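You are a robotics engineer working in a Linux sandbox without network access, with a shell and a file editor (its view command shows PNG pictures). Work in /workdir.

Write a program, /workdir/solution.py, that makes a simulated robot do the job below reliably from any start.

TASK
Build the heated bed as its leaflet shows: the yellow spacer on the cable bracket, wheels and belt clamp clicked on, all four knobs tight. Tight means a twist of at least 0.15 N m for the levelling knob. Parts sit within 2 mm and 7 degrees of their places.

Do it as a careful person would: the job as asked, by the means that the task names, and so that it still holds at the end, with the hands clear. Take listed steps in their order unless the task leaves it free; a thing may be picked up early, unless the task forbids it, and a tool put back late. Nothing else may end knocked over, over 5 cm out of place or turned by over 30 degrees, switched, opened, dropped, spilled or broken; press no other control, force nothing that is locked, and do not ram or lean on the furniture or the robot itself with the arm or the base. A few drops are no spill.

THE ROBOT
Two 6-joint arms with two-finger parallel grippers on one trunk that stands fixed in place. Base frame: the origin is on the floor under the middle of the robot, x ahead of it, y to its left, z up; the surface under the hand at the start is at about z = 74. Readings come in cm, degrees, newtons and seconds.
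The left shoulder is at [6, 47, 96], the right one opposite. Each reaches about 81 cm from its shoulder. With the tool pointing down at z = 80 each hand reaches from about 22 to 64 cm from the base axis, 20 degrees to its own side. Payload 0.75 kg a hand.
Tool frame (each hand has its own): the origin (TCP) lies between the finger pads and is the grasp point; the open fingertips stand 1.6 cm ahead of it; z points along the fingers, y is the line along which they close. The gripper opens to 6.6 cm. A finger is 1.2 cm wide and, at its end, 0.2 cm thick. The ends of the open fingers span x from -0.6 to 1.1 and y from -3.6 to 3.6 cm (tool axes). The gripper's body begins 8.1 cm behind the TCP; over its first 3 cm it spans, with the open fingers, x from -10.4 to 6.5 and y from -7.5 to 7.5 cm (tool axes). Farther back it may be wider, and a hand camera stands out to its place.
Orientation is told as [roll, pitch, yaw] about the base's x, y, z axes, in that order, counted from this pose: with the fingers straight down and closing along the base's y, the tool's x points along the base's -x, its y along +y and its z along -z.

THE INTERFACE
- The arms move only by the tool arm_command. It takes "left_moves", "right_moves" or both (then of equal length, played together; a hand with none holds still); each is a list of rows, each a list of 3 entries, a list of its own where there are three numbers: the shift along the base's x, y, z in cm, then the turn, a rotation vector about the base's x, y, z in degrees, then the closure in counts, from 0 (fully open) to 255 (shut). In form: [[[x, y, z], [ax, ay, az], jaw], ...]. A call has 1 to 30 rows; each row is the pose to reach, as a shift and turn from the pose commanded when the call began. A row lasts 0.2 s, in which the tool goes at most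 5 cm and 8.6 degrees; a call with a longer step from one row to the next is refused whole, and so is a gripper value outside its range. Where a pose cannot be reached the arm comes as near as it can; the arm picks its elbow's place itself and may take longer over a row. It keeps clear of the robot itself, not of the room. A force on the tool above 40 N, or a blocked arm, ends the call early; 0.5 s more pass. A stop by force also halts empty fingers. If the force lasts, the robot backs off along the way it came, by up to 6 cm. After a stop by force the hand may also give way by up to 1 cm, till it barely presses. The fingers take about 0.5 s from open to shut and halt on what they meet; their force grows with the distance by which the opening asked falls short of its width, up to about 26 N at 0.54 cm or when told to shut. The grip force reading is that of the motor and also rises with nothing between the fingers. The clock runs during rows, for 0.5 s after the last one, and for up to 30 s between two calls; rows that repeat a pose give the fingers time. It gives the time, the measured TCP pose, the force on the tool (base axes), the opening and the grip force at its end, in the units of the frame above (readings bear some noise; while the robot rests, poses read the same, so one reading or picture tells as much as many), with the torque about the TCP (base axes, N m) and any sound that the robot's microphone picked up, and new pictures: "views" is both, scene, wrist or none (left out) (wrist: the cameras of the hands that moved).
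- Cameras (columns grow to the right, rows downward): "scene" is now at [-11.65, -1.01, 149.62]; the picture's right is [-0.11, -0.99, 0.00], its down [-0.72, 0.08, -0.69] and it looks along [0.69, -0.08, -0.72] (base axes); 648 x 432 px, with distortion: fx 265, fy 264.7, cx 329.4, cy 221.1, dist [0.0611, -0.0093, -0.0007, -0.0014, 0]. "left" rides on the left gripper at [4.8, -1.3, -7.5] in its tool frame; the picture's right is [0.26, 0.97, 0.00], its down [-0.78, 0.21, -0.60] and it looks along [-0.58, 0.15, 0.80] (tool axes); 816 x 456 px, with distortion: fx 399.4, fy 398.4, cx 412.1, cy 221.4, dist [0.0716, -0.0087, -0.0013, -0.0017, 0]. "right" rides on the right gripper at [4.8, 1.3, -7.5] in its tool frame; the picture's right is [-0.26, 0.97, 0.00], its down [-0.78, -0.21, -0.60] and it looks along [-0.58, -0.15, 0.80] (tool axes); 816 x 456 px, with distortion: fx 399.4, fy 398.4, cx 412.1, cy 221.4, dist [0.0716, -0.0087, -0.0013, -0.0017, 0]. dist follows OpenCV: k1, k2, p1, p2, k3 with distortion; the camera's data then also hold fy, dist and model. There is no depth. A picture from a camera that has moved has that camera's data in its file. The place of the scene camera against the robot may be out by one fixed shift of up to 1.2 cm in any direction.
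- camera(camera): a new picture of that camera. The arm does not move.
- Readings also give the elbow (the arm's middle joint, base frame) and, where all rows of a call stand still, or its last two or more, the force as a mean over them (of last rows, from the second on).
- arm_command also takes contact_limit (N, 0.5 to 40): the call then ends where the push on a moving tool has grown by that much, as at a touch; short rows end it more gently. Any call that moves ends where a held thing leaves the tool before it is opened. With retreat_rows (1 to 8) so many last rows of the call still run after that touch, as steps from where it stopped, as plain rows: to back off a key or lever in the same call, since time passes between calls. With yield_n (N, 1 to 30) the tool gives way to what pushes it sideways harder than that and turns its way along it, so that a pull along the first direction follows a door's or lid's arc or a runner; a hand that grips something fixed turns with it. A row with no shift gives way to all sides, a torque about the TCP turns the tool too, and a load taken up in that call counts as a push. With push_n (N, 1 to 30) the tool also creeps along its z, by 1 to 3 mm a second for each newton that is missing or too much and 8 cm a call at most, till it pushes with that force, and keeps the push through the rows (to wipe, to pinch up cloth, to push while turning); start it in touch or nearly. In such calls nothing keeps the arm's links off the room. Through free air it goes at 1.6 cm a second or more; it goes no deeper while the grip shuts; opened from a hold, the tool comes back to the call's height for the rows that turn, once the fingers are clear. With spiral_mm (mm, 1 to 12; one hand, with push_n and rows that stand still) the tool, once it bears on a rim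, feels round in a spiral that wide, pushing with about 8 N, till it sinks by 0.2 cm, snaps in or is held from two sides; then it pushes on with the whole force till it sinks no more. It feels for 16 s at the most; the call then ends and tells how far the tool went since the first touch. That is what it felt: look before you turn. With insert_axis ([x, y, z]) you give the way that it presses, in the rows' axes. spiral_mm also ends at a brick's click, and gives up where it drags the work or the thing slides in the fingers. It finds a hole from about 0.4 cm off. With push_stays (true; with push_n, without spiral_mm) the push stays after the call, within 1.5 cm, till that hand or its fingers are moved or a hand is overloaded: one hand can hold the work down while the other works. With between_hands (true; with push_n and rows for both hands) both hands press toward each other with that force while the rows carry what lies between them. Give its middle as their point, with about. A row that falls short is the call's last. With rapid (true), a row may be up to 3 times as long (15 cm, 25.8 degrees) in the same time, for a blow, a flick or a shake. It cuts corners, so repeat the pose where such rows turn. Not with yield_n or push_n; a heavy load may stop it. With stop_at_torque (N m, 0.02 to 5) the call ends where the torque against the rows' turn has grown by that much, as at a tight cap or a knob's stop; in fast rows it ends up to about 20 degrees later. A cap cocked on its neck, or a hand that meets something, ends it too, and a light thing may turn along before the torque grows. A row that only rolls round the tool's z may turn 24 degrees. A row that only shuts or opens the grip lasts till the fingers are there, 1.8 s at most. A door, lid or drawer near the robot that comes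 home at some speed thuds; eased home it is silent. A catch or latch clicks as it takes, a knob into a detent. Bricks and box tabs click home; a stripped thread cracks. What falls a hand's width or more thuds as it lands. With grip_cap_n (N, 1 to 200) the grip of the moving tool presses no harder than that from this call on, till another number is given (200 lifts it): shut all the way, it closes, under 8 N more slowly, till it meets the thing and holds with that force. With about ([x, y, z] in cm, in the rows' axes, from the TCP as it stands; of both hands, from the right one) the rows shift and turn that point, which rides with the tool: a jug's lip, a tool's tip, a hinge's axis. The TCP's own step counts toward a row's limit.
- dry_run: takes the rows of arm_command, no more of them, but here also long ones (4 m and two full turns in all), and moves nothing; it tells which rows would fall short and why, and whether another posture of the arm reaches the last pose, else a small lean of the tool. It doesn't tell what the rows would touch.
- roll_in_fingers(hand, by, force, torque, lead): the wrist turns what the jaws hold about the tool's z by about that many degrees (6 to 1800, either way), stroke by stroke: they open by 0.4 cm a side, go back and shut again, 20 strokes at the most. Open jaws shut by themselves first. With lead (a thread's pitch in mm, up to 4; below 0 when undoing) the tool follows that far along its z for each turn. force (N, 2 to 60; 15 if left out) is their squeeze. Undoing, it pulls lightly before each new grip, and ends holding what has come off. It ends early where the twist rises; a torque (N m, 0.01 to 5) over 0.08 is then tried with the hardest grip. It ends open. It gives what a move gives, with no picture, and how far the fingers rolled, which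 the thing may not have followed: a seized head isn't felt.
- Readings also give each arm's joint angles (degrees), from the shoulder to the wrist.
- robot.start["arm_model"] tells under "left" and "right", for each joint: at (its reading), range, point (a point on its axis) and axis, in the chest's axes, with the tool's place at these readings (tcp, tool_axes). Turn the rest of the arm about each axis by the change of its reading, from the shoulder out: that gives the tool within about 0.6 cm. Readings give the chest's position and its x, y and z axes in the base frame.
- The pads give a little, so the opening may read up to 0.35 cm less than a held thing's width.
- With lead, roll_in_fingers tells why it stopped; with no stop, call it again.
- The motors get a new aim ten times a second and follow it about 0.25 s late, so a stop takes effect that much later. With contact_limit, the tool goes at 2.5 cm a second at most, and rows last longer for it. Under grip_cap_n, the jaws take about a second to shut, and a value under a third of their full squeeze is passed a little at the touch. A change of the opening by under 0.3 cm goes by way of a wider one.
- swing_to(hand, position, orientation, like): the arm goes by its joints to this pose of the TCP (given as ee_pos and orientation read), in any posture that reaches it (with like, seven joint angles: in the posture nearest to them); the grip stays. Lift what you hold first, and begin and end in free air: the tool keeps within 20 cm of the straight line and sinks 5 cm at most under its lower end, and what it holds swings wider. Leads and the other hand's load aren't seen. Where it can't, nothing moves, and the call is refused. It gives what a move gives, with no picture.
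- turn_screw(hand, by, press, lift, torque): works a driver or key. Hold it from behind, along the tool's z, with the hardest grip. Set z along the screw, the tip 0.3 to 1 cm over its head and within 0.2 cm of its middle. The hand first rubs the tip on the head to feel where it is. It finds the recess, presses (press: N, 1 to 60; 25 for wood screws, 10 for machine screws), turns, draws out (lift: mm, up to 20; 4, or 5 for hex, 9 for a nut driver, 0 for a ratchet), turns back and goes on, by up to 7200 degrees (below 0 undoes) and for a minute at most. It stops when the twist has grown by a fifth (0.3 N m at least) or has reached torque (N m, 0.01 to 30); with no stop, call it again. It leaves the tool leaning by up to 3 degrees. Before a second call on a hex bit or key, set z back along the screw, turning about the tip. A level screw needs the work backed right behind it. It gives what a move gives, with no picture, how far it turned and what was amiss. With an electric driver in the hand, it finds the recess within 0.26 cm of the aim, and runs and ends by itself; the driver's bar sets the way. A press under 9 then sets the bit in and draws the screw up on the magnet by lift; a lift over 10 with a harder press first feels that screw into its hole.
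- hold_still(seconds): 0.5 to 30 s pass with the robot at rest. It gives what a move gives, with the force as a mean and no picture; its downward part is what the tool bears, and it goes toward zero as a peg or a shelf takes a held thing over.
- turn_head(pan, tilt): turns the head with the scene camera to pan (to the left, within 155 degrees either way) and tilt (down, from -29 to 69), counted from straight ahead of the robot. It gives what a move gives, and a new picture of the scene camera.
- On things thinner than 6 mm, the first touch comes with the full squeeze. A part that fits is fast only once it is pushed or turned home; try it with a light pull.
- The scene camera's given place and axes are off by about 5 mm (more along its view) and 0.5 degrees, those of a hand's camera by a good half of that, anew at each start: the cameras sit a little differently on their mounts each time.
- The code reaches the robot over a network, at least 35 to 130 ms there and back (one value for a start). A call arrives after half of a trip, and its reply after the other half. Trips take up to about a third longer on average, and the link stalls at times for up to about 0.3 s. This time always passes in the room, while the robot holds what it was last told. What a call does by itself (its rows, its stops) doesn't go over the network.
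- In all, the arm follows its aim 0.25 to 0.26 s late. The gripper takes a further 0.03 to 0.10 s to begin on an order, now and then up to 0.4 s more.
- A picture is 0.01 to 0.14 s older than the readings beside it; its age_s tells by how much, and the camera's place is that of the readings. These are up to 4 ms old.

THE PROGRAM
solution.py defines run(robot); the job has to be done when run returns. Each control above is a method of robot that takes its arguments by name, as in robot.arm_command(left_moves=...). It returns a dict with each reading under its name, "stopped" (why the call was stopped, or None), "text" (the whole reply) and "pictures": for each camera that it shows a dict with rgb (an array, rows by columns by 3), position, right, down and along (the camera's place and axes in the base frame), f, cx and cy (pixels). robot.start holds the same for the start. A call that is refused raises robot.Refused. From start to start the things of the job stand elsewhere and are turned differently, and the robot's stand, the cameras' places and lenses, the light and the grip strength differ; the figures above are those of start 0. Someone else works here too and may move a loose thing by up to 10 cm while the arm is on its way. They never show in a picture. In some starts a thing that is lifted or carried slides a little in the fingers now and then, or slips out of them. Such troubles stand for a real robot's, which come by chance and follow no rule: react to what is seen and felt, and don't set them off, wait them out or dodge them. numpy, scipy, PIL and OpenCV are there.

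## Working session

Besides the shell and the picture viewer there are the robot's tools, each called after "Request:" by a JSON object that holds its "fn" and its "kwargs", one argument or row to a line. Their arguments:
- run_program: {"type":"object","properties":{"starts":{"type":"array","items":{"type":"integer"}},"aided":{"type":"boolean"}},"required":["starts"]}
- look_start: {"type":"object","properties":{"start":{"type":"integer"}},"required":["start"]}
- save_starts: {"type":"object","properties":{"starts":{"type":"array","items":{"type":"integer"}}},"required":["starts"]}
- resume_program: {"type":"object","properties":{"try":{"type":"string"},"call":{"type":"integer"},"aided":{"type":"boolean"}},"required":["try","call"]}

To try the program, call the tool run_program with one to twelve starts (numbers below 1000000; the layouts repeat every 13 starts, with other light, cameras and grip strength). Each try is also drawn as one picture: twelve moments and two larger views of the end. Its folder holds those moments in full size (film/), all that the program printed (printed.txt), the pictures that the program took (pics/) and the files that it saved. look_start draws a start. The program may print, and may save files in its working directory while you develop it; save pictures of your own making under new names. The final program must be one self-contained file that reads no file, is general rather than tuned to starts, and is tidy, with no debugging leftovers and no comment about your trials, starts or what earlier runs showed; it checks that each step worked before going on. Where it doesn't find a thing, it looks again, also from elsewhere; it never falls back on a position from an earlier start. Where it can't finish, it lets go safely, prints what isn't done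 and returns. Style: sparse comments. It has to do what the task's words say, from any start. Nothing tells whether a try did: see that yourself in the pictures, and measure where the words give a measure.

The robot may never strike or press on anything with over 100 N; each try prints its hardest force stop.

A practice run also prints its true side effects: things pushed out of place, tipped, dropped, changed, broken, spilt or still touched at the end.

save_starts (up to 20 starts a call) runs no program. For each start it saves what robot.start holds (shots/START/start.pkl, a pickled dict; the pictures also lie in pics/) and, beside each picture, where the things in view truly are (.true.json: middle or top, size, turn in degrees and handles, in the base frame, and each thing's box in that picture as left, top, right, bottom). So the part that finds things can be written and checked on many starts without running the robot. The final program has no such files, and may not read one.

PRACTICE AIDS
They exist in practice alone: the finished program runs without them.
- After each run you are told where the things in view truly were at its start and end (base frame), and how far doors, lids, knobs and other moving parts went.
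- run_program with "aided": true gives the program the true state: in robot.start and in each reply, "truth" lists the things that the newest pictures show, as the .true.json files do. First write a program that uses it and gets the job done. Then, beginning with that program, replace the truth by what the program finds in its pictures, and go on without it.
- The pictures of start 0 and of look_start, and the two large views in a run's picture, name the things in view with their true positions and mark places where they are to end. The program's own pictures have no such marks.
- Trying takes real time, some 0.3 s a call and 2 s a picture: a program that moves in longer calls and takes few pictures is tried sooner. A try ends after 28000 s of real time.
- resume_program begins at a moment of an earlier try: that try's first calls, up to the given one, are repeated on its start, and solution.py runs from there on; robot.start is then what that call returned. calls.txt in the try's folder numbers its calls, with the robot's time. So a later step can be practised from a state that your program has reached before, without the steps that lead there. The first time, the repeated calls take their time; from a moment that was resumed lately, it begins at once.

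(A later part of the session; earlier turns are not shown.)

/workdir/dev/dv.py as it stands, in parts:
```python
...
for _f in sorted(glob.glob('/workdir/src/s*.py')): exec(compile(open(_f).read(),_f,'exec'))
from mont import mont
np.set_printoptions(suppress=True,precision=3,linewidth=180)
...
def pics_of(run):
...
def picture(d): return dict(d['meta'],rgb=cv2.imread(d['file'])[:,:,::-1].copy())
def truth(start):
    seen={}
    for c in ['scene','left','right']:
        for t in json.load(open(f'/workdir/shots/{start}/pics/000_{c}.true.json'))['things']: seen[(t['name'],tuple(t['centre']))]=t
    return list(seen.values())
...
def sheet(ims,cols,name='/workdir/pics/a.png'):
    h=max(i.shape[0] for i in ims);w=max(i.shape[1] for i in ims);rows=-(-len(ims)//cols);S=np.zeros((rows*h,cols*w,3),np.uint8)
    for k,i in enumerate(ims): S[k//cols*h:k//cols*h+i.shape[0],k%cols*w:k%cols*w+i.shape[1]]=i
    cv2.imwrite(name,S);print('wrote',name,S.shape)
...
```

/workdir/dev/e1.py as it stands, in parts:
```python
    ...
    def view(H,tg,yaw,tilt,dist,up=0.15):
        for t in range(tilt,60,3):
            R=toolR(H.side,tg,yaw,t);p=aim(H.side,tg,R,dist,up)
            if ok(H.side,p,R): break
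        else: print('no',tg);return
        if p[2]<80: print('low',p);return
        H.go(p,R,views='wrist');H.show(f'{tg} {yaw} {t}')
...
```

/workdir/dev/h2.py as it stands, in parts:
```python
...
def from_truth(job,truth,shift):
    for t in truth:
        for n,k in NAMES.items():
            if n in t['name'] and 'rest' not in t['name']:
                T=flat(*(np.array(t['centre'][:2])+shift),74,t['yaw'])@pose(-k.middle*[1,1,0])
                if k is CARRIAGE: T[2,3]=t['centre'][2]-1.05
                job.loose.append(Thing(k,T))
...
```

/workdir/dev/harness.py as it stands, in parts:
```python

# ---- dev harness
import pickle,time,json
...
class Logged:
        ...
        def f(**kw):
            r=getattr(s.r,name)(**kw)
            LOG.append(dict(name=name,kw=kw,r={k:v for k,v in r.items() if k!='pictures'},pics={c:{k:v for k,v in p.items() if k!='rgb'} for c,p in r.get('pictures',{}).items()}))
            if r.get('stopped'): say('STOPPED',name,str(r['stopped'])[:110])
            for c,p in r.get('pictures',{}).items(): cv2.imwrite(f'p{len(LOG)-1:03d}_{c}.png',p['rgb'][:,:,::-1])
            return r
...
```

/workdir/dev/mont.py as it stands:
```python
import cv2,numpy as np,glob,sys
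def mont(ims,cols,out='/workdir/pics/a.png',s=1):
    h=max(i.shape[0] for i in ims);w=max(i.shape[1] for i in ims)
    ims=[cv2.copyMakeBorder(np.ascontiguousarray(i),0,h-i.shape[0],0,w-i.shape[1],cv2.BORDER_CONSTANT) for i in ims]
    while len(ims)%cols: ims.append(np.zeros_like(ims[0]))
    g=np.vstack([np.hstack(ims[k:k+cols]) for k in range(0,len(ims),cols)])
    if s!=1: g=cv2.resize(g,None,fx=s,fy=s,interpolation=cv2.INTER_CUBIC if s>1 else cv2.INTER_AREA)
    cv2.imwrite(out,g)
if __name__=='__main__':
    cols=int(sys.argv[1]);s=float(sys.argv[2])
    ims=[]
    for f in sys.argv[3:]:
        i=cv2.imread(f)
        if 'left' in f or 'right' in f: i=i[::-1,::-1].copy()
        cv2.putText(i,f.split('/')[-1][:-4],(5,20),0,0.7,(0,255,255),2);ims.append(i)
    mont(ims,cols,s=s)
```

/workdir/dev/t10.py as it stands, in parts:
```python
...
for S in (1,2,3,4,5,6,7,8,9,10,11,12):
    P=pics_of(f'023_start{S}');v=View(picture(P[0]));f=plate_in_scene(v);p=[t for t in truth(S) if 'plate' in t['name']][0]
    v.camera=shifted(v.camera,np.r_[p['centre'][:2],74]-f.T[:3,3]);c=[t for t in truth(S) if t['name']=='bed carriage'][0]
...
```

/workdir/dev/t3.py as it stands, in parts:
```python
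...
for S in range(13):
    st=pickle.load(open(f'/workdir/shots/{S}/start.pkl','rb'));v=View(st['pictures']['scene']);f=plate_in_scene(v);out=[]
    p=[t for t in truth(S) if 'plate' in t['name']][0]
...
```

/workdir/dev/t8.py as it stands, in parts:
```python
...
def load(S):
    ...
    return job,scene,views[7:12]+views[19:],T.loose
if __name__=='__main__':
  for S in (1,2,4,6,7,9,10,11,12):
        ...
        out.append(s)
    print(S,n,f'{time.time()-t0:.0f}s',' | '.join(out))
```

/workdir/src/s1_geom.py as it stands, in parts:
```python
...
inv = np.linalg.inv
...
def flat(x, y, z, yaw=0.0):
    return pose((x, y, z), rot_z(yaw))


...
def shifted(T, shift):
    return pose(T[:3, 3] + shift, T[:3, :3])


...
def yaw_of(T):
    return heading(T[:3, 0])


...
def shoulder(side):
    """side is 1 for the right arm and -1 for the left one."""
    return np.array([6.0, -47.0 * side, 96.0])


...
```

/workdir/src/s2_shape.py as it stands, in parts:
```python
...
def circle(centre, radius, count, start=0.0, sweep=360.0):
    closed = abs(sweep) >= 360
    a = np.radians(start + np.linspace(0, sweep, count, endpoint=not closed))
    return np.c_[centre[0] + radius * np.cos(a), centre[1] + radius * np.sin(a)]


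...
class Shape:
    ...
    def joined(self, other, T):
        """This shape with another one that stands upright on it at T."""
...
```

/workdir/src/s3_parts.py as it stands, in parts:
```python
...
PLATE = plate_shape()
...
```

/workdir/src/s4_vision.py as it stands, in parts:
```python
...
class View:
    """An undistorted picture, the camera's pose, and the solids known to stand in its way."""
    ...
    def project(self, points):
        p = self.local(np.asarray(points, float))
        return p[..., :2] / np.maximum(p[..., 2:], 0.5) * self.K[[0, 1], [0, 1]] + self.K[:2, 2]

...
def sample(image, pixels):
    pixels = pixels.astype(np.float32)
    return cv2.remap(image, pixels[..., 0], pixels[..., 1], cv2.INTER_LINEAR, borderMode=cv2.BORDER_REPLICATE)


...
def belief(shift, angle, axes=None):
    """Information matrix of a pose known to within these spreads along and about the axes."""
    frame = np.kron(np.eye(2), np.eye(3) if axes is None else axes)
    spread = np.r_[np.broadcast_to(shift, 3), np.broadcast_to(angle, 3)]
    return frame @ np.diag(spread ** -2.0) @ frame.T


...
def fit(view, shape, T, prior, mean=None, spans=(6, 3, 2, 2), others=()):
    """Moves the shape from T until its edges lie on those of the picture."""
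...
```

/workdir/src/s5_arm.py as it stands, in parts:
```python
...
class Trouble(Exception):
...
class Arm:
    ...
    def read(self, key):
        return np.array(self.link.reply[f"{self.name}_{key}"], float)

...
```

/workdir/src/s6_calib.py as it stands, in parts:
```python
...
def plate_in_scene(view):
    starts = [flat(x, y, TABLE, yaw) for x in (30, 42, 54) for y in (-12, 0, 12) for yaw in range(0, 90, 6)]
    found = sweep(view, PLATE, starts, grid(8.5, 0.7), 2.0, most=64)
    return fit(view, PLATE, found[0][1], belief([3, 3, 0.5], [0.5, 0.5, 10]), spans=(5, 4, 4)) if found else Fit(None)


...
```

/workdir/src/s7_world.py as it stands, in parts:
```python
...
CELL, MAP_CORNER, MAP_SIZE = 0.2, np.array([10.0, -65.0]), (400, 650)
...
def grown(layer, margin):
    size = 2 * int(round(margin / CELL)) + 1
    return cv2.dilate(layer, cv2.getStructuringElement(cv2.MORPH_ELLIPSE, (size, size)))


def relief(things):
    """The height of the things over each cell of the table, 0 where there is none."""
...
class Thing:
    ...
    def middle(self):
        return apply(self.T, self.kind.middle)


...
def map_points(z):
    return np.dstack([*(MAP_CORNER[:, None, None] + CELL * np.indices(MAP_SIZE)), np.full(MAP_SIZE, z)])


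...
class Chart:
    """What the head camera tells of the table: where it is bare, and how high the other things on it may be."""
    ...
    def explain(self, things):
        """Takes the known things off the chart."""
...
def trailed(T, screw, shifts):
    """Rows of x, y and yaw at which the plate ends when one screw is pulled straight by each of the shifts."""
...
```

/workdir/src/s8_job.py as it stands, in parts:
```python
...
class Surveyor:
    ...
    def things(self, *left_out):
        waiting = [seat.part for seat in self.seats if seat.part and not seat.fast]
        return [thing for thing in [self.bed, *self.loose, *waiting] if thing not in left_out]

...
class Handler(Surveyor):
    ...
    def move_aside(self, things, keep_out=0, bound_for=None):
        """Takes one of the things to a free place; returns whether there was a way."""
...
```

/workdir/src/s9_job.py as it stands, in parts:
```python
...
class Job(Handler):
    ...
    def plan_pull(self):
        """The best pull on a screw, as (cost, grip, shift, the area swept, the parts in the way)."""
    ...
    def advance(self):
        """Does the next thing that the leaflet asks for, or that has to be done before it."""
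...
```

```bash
        arm.set_jaw(OPEN)
        arm.travel(self.backed_off(grip.tool, 6.0))
        self.track_bed(arm.look(), 0.8, 3)
        grip.thing.T = self.bed.T @ screw
        self.close_on(grip)
        start = arm.tool
        target = shifted(start, (*shift, 0))
        arm.move(target, step=0.7, free=False)
        for _ in range(2):
            short = (target - arm.tool)[:3, 3] * [1, 1, 0]
            say('  short', short, arm.read('force'))
            if 0.4 < norm(short) < 3:
                arm.push(short, 0.4)
        x, y, yaw = trailed(self.bed.T, screw[:2, 3], (arm.tool - start)[None, :2, 3])[0]
        self.bed.T = flat(x, y, TABLE, yaw)
        arm.move(arm.tool, free=False)
        arm.grip(OPEN)
        arm.lift(3.0)
        view = self.view_from(arm, self.bed.T[:3, 3], 26)
        self.track_bed(view or arm.look(), 2.5, 10)

    # ------------------------------------------------------------ mounting

    def fasten(self, seat, view):
        """Checks in the view that the part sits in its place, and from then on counts it with the bed."""
        thing = seat.part
        yaw = yaw_of(inv(self.bed.T) @ thing.T)
        if seat.kind.period > 30:
            yaw -= wrap(yaw, seat.kind.period)
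        thing.T = place = self.track_bed(view, 0.8, 3) @ seat.T @ flat(0, 0, 0, yaw)
        found = self.refit(view, thing, 0.3, 15 if seat.kind is KNOB else 3, 1, 0.3)
        off = difference(found.T, place)
        say(' SEAT', seat.name, off, round(found.match, 2), found.count, 't', self.link.reply['t'])
        if found.match < 0.4 or norm(off[:2]) > 0.25 or off[2] > 0.4:
            seat.part = None
            raise Trouble(f"{seat.name} does not sit in its place")
        seat.fast = True
        self.bed.shape = self.bed.shape.joined(thing.shape, seat.T @ flat(0, 0, 0, yaw + off[5]))

    def click(self, arm, seat, place, snaps):
        """Presses the load until it snaps home."""
        touch = joints(arm.side, arm.aim)
        for force in (5, 10, 15):
            if self.link.snaps == snaps:
                arm.press(touch, force)
                say('  pressed', force, difference(arm.tool @ arm.held, place), self.link.snaps - snaps)
        gap = (arm.tool @ arm.held - place)[2, 3]
        arm.press(touch, 0)
        if self.link.snaps == snaps and gap > 0.05:
            raise Trouble(f"{seat.name} would not click")

    def mount(self, grip, seat):
        arm, thing = grip.arm, grip.thing
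        say('MOUNT', seat.name, arm.name, 'lean', grip.lean, thing.middle, round(grip.cost), 't', self.link.reply['t'])
        self.pick(grip)
        snaps = self.link.snaps
        place = self.mate(arm, seat)
        if seat.kind is not KNOB:
            self.lower(arm, place, 0.4)
        if seat.kind in (WHEEL, CLAMP):
            self.click(arm, seat, place, snaps)
        self.loose.remove(thing)
        seat.part, seat.turned = thing, 0.0
        if seat.kind is KNOB:
            arm.load = None
            self.tighten(arm, seat)
        else:
            self.fasten(seat, self.release(arm))

    # ------------------------------------------------------------ tightening

    def stroke(self, arm, seat, idle):
        """Turns the knob till the wrist is at its end or the knob is tight, which it tells.

        idle collects the twist that the wrist reads while the knob runs free.
        """
        def twist():
            return abs(arm.read("wrist_torque")[2]) - np.median(idle)

        while (left := self.STROKE_END - arm.side * arm.motors()[5]) > 5:
            step, most = (20, 270) if seat.turned < 1300 else (10, 90) if seat.turned < 1800 else (3, 36)
            before = arm.motors()[5]
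            stopped = arm.roll(min(left, most), step, stop_at_torque=0.09)
            seat.turned += arm.side * (arm.motors()[5] - before)
            say('  turned', round(seat.turned), stopped, 'Tz', arm.read('wrist_torque')[2], 'tips', apply(arm.tool, (0, 0, FINGERTIP)) - (self.bed.T @ seat.T)[:3, 3], arm.width)
            if not stopped and twist() < 0.11:
                idle.append(abs(arm.read("wrist_torque")[2]))
                continue
            for _ in range(8):
                arm.roll(1.5, 1.5)
                say('   twist', round(twist(), 2))
                if twist() > 0.24:
                    break
            if twist() > 0.14:
                arm.roll(-2, 2)
                return True
        return False

    def tighten(self, arm, seat):
        """Screws down the knob that the fingers hold, stroke by stroke."""
        idle, trim = [0.12], np.zeros(6)
        while seat.turned < 4000:
            tight = self.stroke(arm, seat, idle)
            arm.grip(OPEN)
            if tight:
                arm.lift(3.5)
                return self.fasten(seat, arm.look())
            axis = (self.bed.T @ seat.T)[:3, 3] + (self.TIP_CLEARANCE + FINGERTIP) * UP
            q = arm.solve(arm.posed(axis))
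            q[5] = arm.motors()[5]
            arm.send([q - arm.sag(q) + trim])
            arm.roll(-self.STROKE_END - arm.side * q[5], 23)
            trim[:5] -= 0.6 * np.clip(arm.motors() - q, -0.6, 0.6)[:5]
            if seat.turned > 1500:
                seat.part.T = self.bed.T @ seat.T
                self.track_bed(arm.look(), 0.6, 4)
            arm.grip(0)
            if abs(arm.width + 0.12 - KNOB.width) > 0.45:
                raise Trouble(f"the fingers missed {seat.name}")
        seat.part = None
        raise Trouble(f"{seat.name} does not take to its thread")

    def resume_tightening(self, seat):
        knob = seat.part
        knob.T = self.bed.T @ shifted(seat.T, 0.2 * UP)
        grip = next((grip for grip in self.grips(knob, [0], self.room(knob)) if self.cleared(grip.arm, grip.tool)), None)
        if grip is None:
            raise Trouble(f"{seat.name} cannot be reached")
        seat.part = None
        self.take(grip)
        seat.part = knob
        self.tighten(grip.arm, seat)

    # ------------------------------------------------------------ the order of work

    def make_way(self, things, seat):
        """Moves one thing so that a part can get to the seat."""
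        carriage = [thing for thing in self.loose if thing.kind is CARRIAGE and seat.kind is not CARRIAGE]
        covered = [thing for thing in things if carriage and np.any(footprint(thing) & footprint(*carriage))]
        if carriage and len(covered) == len(things):
            if not self.move_aside(carriage, grown(footprint(*covered), 3.0) if covered else footprint(*carriage)):
                raise Trouble("the carriage may lie on a part, and there is no room for it")
            self.find_bed()
            return self.survey()
        if not things:
            raise Trouble(f"no {seat.kind.name} was found")
        place = (self.bed.T @ seat.T)[:3, 3]
        arms = [arm for arm in self.arms if norm((place - shoulder(arm.side))[:2]) < self.FULL_REACH + 0.6] \
            or [self.nearer(place)]
        if self.move_aside([thing for thing in things if thing not in covered], bound_for=arms):
            return None
        for thing in things:
            near = [other for other in self.loose if other is not thing
                    and norm(other.middle - thing.middle) < other.kind.radius + 8]
            if self.move_aside(near, grown(footprint(thing), 8.0)):
                return None
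        raise Trouble(f"the {seat.kind.name} cannot be taken")

    def advance(self):
        """Does the next thing that the leaflet asks for, or that has to be done before it."""
        seats = next([seat for seat in step if not seat.fast] for step in self.steps if not all(s.fast for s in step))
        begun = [seat for seat in seats if seat.part]
        if begun and begun[0].kind is KNOB:
            return self.resume_tightening(begun[0])
        if not self.bed_in_reach():
            return self.pull_bed()
        seat = max(seats, key=lambda seat: min(norm((self.bed.T @ seat.T)[:3, 3] - shoulder(s)) for s in (1, -1)))
        things = [thing for thing in self.loose if thing.kind is seat.kind]
        carriage = footprint(*[thing for thing in self.loose if thing.kind is CARRIAGE and seat.kind is not CARRIAGE])
        grip = self.direct([thing for thing in things if not np.any(footprint(thing) & carriage)], seat)
        return self.mount(grip, seat) if grip else self.make_way(things, seat)

    def free_hand(self, arm):
        """Gets the hand up and away from the work; it keeps what it holds firmly."""
        if arm.load and arm.width < 0.6 * arm.load.kind.width:
            arm.load = None
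        if not arm.load:
            arm.grip(min(OPEN, arm.width + 1.5))
        if arm.tool[2, 3] < CRUISE:
            arm.lift(CRUISE - arm.tool[2, 3])
        if not arm.load:
            arm.set_jaw(OPEN)

    def take_stock(self):
        if self.active:
            self.free_hand(self.active)
        if self.head is None:
            self.calibrate()
            self.chart = Chart(self.overview(), self.bed)
        else:
            self.find_bed()
        for arm in self.arms:
            if arm.load:
                self.chart.explain(self.things(arm.load))
                self.use(arm)
                self.set_down(arm)
                self.chart = Chart(self.overview(), self.bed)
        for seat in self.seats:
            if not seat.fast and seat.kind is not KNOB:
                seat.part = None
        self.survey()

    def build(self):
        lost, troubles = True, 0
        for _ in range(90):
            if all(seat.fast for seat in self.seats) or troubles > 12:
                break
            try:
                if lost:
                    self.take_stock()
                    lost = False
                self.advance()
            except Trouble as trouble:
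                print(f"Trouble: {trouble}")
                say('TROUBLE', trouble, 't', self.link.reply['t'])
                lost, troubles = True, troubles + 1

    def finish(self):
        """Puts down what a hand still holds and takes both hands away."""
        for arm in sorted(self.arms, key=lambda arm: arm is not self.active):
            try:
                self.free_hand(arm)
                if arm.load:
                    self.set_down(arm)
                self.park(arm)
            except Trouble as trouble:
                print(f"Trouble: {trouble}")


def run(robot):
    job = Job(robot)
    try:
        job.build()
    finally:
        job.finish()
    missing = [seat.name for seat in job.seats if not seat.fast]
    print("Not done: " + ", ".join(missing) if missing else "The bed is built.")
E
python3 - <<'E'
def sub(p,a,b):
    s=open(p).read();assert a in s,(p,a);open(p,'w').write(s.replace(a,b,1))
p='/workdir/src/s7_world.py'
sub(p,'''class Seat:''','''class Grip:
    """A way to take a thing; hold is the tool's pose in the thing's frame."""

    def __init__(self, cost, arm, thing, hold, lean, skew):
        self.cost, self.arm, self.thing, self.hold, self.lean, self.skew = cost, arm, thing, hold, lean, skew

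    @property
    def tool(self):
        return self.thing.T @ self.hold


class Seat:''')
sub(p,'''    deck = PLATE_TOP + TALL_SPACER.height

''','')
s=open(p).read().replace('deck','DECK');open(p,'w').write(s)
sub('/workdir/src/s3_parts.py','PLATE_HALF, PLATE_TOP, SCREW_TOP = 11.75, 0.3, 3.6','PLATE_HALF, PLATE_TOP, DECK, SCREW_TOP = 11.75, 0.3, 2.1, 3.6')
E
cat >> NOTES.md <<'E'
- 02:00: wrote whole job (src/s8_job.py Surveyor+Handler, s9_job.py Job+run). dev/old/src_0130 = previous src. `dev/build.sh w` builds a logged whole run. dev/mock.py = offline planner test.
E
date
```

```text
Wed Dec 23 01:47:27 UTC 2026
```

```bash
cd /workdir/dev; sed -i 's/^# ---- dev harness/# ---- dev harness\n_run=run/' harness.py; echo 'def main(robot): _run(robot)' > w.py; cat > mock.py <<'E'
from dv import *
exec(open('h2.py').read())
OUT=[]
def say(*a): pass
class Mock(Job):
    def cleared(s,arm,tool): return True
    def pick(s,g): g.arm.load,g.arm.held=g.thing,inv(g.hold);s.g=g
    def put(s,arm,place,skew=0):
        t=arm.load;OUT.append(f'aside {t.kind.name[:4]} {arm.name[0]}{s.g.lean}/{skew} {t.middle[:2].round()}->{place[:3,3].round(1)}');t.T=place;arm.load=None;s.trail.append(copy.copy(t))
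    def mount(s,g,seat):
        OUT.append(f'{seat.kind.name[:2]}:{g.arm.name[0]}{g.lean}c{g.cost:.0f}');s.loose.remove(g.thing);seat.part=g.thing;seat.fast=True;s.bed.shape=s.bed.shape.joined(g.thing.shape,seat.T)
    def pull_bed(s):
        cost,g,shift,swept,in_way=s.plan_pull()
        if in_way:
            if not s.move_aside(in_way[:1],grown(swept,3.0)) and not s.move_aside(in_way[:1],swept): raise Trouble('in way')
            return
        x,y,yaw=trailed(s.bed.T,(inv(s.bed.T)@g.thing.T)[:2,3],shift[None])[0];OUT.append(f'pull {g.arm.name[0]}{g.lean} {shift} -> {x:.1f},{y:.1f},{yaw-yaw_of(s.bed.T):.0f}');s.bed.T=flat(x,y,74,yaw)
    def find_bed(s): pass
    def survey(s): pass
def make(S):
    class R: start=pickle.load(open(f'/workdir/shots/{S}/start.pkl','rb'))
    job=Mock(R());job.trail=[]
    P=pics_of(f'023_start{S}');v=View(picture(P[0]));f=plate_in_scene(v);p=[t for t in truth(S) if 'plate' in t['name']][0]
    job.bed=Thing(None,flat(*p['centre'][:2],74,p['yaw']),PLATE);f=fit(v,PLATE,f.T,belief([3,3,.01],[.01,.01,3]),job.bed.T@flat(0,0,0,yaw_of(f.T)-p['yaw']),spans=(6,5,4,4))
    v.camera=shifted(v.camera,job.bed.T[:3,3]-f.T[:3,3]);from_truth(job,truth(S),[0,0]);job.chart=Chart(v,job.bed);job.chart.explain(job.things());return job
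if __name__=='__main__':
  for S in map(int,sys.argv[1:]):
    job=make(S);OUT.clear();t0=time.time()
    try:
        for k in range(50):
            if all(s.fast for s in job.seats): break
            job.advance()
    except Trouble as e: OUT.append('TROUBLE '+str(e))
    print(S,f'{time.time()-t0:.0f}s',' | '.join(OUT),flush=True)
E
(python3 mock.py 1 2 3 4 5 6 > /tmp/m1.txt 2>&1 &  python3 mock.py 7 8 9 10 11 12 > /tmp/m2.txt 2>&1; wait); cat /tmp/m1.txt /tmp/m2.txt | cut -c1-1100
```

```text
Traceback (most recent call last):
  File "/workdir/dev/mock.py", line 32, in <module>
    job.advance()
    ~~~~~~~~~~~^^
  File "/workdir/src/s9_job.py", line 232, in advance
    return self.mount(grip, seat) if grip else self.make_way(things, seat)
                                               ~~~~~~~~~~~~~^^^^^^^^^^^^^^
  File "/workdir/src/s9_job.py", line 211, in make_way
    if self.move_aside([thing for thing in things if thing not in covered], bound_for=arms):
       ~~~~~~~~~~~~~~~^^^^^^^^^^^^^^^^^^^^^^^^^^^^^^^^^^^^^^^^^^^^^^^^^^^^^^^^^^^^^^^^^^^^^
  File "/workdir/src/s8_job.py", line 320, in move_aside
    say('ASIDE', grip.thing.kind.name, grip.arm.name, 'lean', grip.lean, 'skew', grip.skew, grip.thing.middle, '->', place[:3, 3], round(cost), 't', self.link.reply['t'])
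    ^^^
NameError: name 'say' is not defined
7 1s TROUBLE in way
Traceback (most recent call last):
  File "/workdir/dev/mock.py", line 32, in <module>
    job.advance()
    ~~~~~~~~~~~^^
  File "/workdir/src/s9_job.py", line 232, in advance
    return self.mount(grip, seat) if grip else self.make_way(things, seat)
                                               ~~~~~~~~~~~~~^^^^^^^^^^^^^^
  File "/workdir/src/s9_job.py", line 211, in make_way
    if self.move_aside([thing for thing in things if thing not in covered], bound_for=arms):
       ~~~~~~~~~~~~~~~^^^^^^^^^^^^^^^^^^^^^^^^^^^^^^^^^^^^^^^^^^^^^^^^^^^^^^^^^^^^^^^^^^^^^
  File "/workdir/src/s8_job.py", line 320, in move_aside
    say('ASIDE', grip.thing.kind.name, grip.arm.name, 'lean', grip.lean, 'skew', grip.skew, grip.thing.middle, '->', place[:3, 3], round(cost), 't', self.link.reply['t'])
    ^^^
NameError: name 'say' is not defined
```

```bash
cd /workdir/dev; sed -i 's/^from mont import mont/from mont import mont\ndef say(*a): pass/' dv.py; cat > mk.sh <<'E'
export OMP_NUM_THREADS=1 OPENBLAS_NUM_THREADS=1
(python3 mock.py 1 2 3 4 5 6 > /tmp/m1.txt 2>&1 &  python3 mock.py 7 8 9 10 11 12 > /tmp/m2.txt 2>&1; wait); cat /tmp/m1.txt /tmp/m2.txt | cut -c1-1100
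E
bash mk.sh
```

```text
1 11s aside brac l25/-30 [59. 19.]->[57.  36.8 74. ] | br:l15c18 | aside yell r15/0 [ 63. -17.]->[37.6  3.4 74.3] | ye:l0c0 | or:r0c0 | or:r5c5 | aside oran r20/0 [ 61. -13.]->[ 50.8 -19.4  74. ] | or:r0c0 | ca:l0c3 | wh:l0c0 | wh:r0c0 | wh:r0c0 | wh:r10c12 | be:r0c3 | aside knob r0/0 [ 26. -29.]->[25.6  8.2 74. ] | kn:l0c1 | kn:r0c0 | aside knob r0/0 [ 57. -26.]->[25.6  8.2 74. ] | kn:l0c1 | kn:r0c0
2 7s pull l0 [-3.  -1.5] -> 39.6,1.3,2 | aside brac l20/15 [60. 13.]->[55.9 30.9 74. ] | br:l10c11 | aside yell r0/0 [ 36. -26.]->[31.6 -0.2 74.3] | ye:l0c0 | or:r0c0 | or:r10c11 | or:r-15c25 | ca:l0c1 | wh:r0c0 | wh:r15c15 | wh:r0c0 | aside whee r25/0 [ 60. -10.]->[26.8 13.  74. ] | wh:l0c2 | TROUBLE the belt clamp cannot be taken
3 1s pull r0 [-6.5 -5. ] -> 39.6,-0.4,-4 | TROUBLE the carriage may lie on a part, and there is no room for it
4 1s pull r0 [-3.  -2.5] -> 37.2,2.3,-1 | TROUBLE the carriage may lie on a part, and there is no room for it
5 13s aside brac l5/0 [62. 22.]->[36.1 -5.  74.3] | br:r0c5 | ye:r-15c30 | aside oran r0/0 [ 34. -17.]->[31.6 -0.2 74.3] | or:l0c0 | or:r0c0 | aside oran r25/0 [ 62. -11.]->[41.2  7.  74.3] | or:l0c0 | ca:l0c2 | wh:r0c0 | wh:r15c15 | wh:r0c0 | aside whee l35/0 [62.  6.]->[52.  15.4 74. ] | wh:l0c0 | be:r0c2 | kn:r0c0 | aside knob r0/0 [ 30. -33.]->[30.4 -0.2 74.3] | kn:l0c8 | kn:r0c0 | aside knob r25/0 [57. -5.]->[29.2 15.4 74. ] | kn:l0c0
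6 10s aside whee r0/0 [27. -6.]->[ 49.6 -19.4  74. ] | aside knob l0/0 [27.  6.]->[50.8 21.4 74. ] | pull r10 [-5.5  0.5] -> 40.0,2.7,-9 | br:l10c12 | aside yell r0/0 [ 40. -29.]->[31.6 -0.2 74.3] | ye:l0c1 | or:r0c0 | or:r0c0 | aside oran r0/0 [ 33. -28.]->[34.   1.  74.3] | or:l0c0 | ca:l0c3 | wh:r5c5 | wh:r-15c15 | wh:r0c0 | wh:r10c10 | aside belt l20/-15 [62. 16.]->[58.  32.2 74. ] | be:l0c1 | kn:l0c0 | kn:r0c0 | kn:r0c1 | aside knob r25/0 [ 61. -10.]->[31.6  7.  74.3] | kn:l0c8
7 1s TROUBLE in way
8 15s pull r10 [-5.5  1.5] -> 39.7,3.5,-7 | aside brac l15/-30 [64. 31.]->[54.6 32.  74. ] | br:l10c12 | or:r0c0 | aside yell r0/0 [ 37. -33.]->[34.   1.  74.3] | ye:l0c0 | or:r0c0 | aside oran r0/0 [ 51. -30.]->[34.   1.  74.3] | or:l0c0 | ca:l0c2 | wh:r5c5 | aside whee r5/0 [ 56. -15.]->[30.4  3.4 74.3] | wh:l0c1 | aside whee r25/0 [59. -8.]->[ 40.  -13.4  74. ] | wh:r0c0 | aside whee l45/0 [64.  5.]->[55.6 27.4 74. ] | wh:l0c0 | aside belt r15/30 [ 64. -28.]->[30.4  3.4 74.3] | be:l0c8 | kn:r0c0 | aside knob l10/0 [ 28. -11.]->[50.8 31.  74. ] | kn:l0c0 | kn:r0c0 | TROUBLE the knob cannot be taken
9 9s pull l0 [-1.5  2.5] -> 37.3,-1.7,-2 | aside brac l0/0 [58. 15.]->[53.5 27.3 74. ] | br:l10c10 | aside yell r0/0 [ 22. -38.]->[31.6 -0.2 74.3] | ye:l0c0 | or:r0c0 | or:r0c0 | or:r10c10 | ca:l0c2 | wh:r5c5 | wh:r0c0 | wh:r15c15 | aside whee r25/0 [56. -3.]->[ 35.2 -18.2  74. ] | wh:r0c0 | be:r0c0 | aside knob r0/0 [ 28. -31.]->[28.  -2.6 74.3] | kn:l0c2 | kn:r0c0 | kn:r0c0 | kn:r0c0
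10 15s pull l0 [-2.5  2.5] -> 38.0,-1.5,1 | aside brac l45/30 [62.  4.]->[42.2 -5.2 74.3] | br:r0c2 | aside oran r0/0 [ 30. -24.]->[31.6 -0.2 74.3] | or:l0c0 | or:r0c0 | aside oran r25/0 [ 62. -12.]->[30.4 14.2 74. ] | or:l0c0 | ye:r0c4 | ca:l0c2 | wh:r5c5 | wh:r0c0 | wh:r0c0 | wh:r0c0 | aside belt r25/0 [ 70. -36.]->[ 58.  -32.6  74. ] | be:r0c0 | aside knob r0/0 [ 45. -27.]->[29.2  1.  74.3] | kn:l0c8 | kn:r0c0 | aside knob r0/0 [ 36. -35.]->[29.2  1.  74.3] | kn:l0c8 | aside knob r15/0 [ 64. -21.]->[ 56.8 -29.   74. ] | kn:r0c0
11 36s pull l0 [-3.5  3.5] -> 40.5,-0.5,0 | aside brac l0/0 [58. 17.]->[61.8 27.9 74. ] | aside brac l0/0 [60. 30.]->[61.8 27.9 74. ] | aside brac l0/0 [60. 30.]->[61.8 27.9 74. ] | aside brac l0/0 [60. 30.]->[61.8 27.9 74. ] | aside brac l0/0 [60. 30.]->[61.8 27.9 74. ] | aside brac l0/0 [60. 30.]->[61.8 27.9 74. ] | aside brac l0/0 [60. 30.]->[61.8 27.9 74. ] | aside brac l0/0 [60. 30.]->[61.8 27.9 74. ] | aside brac l0/0 [60. 30.]->[61.8 27.9 74. ] | aside brac l0/0 [60. 30.]->[61.8 27.9 74. ] | aside brac l0/0 [60. 30.]->[61.8 27.9 74. ] | aside brac l0/0 [60. 30.]->[61.8 27.9 74. ] | aside brac l0/0 [60. 30.]->[61.8 27.9 74. ] | aside brac l0/0 [60. 30.]->[61.8 27.9 74. ] | aside brac l0/0 [60. 30.]->[61.8 27.9 74. ] | aside brac l0/0 [60. 30.]->[61.8 27.9 74. ] | aside brac l0/0 [60. 30.]->[61.8 27.9 74. ] | aside brac l0/0 [60. 30.]->[61.8 27.9 74. ] | aside brac l0/0 [60. 30.]->[61.8 27.9 74. ] | aside brac l0/0 [60. 30.]->[61.8 27.9 74. ] | aside brac l0/0 [60. 30.]->[61.8 27.9 74. ] | aside brac l0/0 [60. 30.]->[61.8 27.9 74. ] | aside brac l0/0 [60. 30.]->[61.8 27.9 74. ] 
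12 2s aside knob r0/0 [27.  1.]->[ 35.2 -18.2  74. ] | pull r10 [-5.5  0.5] -> 40.0,2.7,-9 | TROUBLE the bracket cannot be taken
```

```bash
cd /workdir/dev; cat > t11.py <<'E'
from mock import *
ims=[]
for S in (3,4,7,2,8,12):
    job=make(S)
    try:
        for k in range(50): job.advance()
    except Trouble as e: pass
    c=job.chart;im=(sample(c.view.rgb,c.view.project(map_points(74.)))[...,::-1]*255).astype(np.uint8).copy()
    im[c.bare>0]=im[c.bare>0]*.6+np.array([0,100,0]);m=c.likely_bare>c.bare;im[m]=im[m]*.6+np.array([0,100,100]);m=c.heights>0;im[m]=im[m]*.6+np.array([0,0,100])
    h=relief(job.things());im[h>0]=np.clip((h[h>0]-73.5)*55,0,255)[:,None]*[1,.6,.3]
    im=im[::-1,::-1].copy()
    for sd in (1,-1): cv2.circle(im,tuple((np.array(MAP_SIZE)-1-np.rint((shoulder(sd)[:2]-MAP_CORNER)/CELL))[::-1].astype(int)),int(58.3/CELL),(255,255,255))
    ims.append(im[30:370,30:590]);cv2.putText(ims[-1],str(S),(5,15),0,.5,(0,255,255))
sheet(ims,3)
E
python3 t11.py
```

```text
wrote /workdir/pics/a.png (680, 1680, 3)
```

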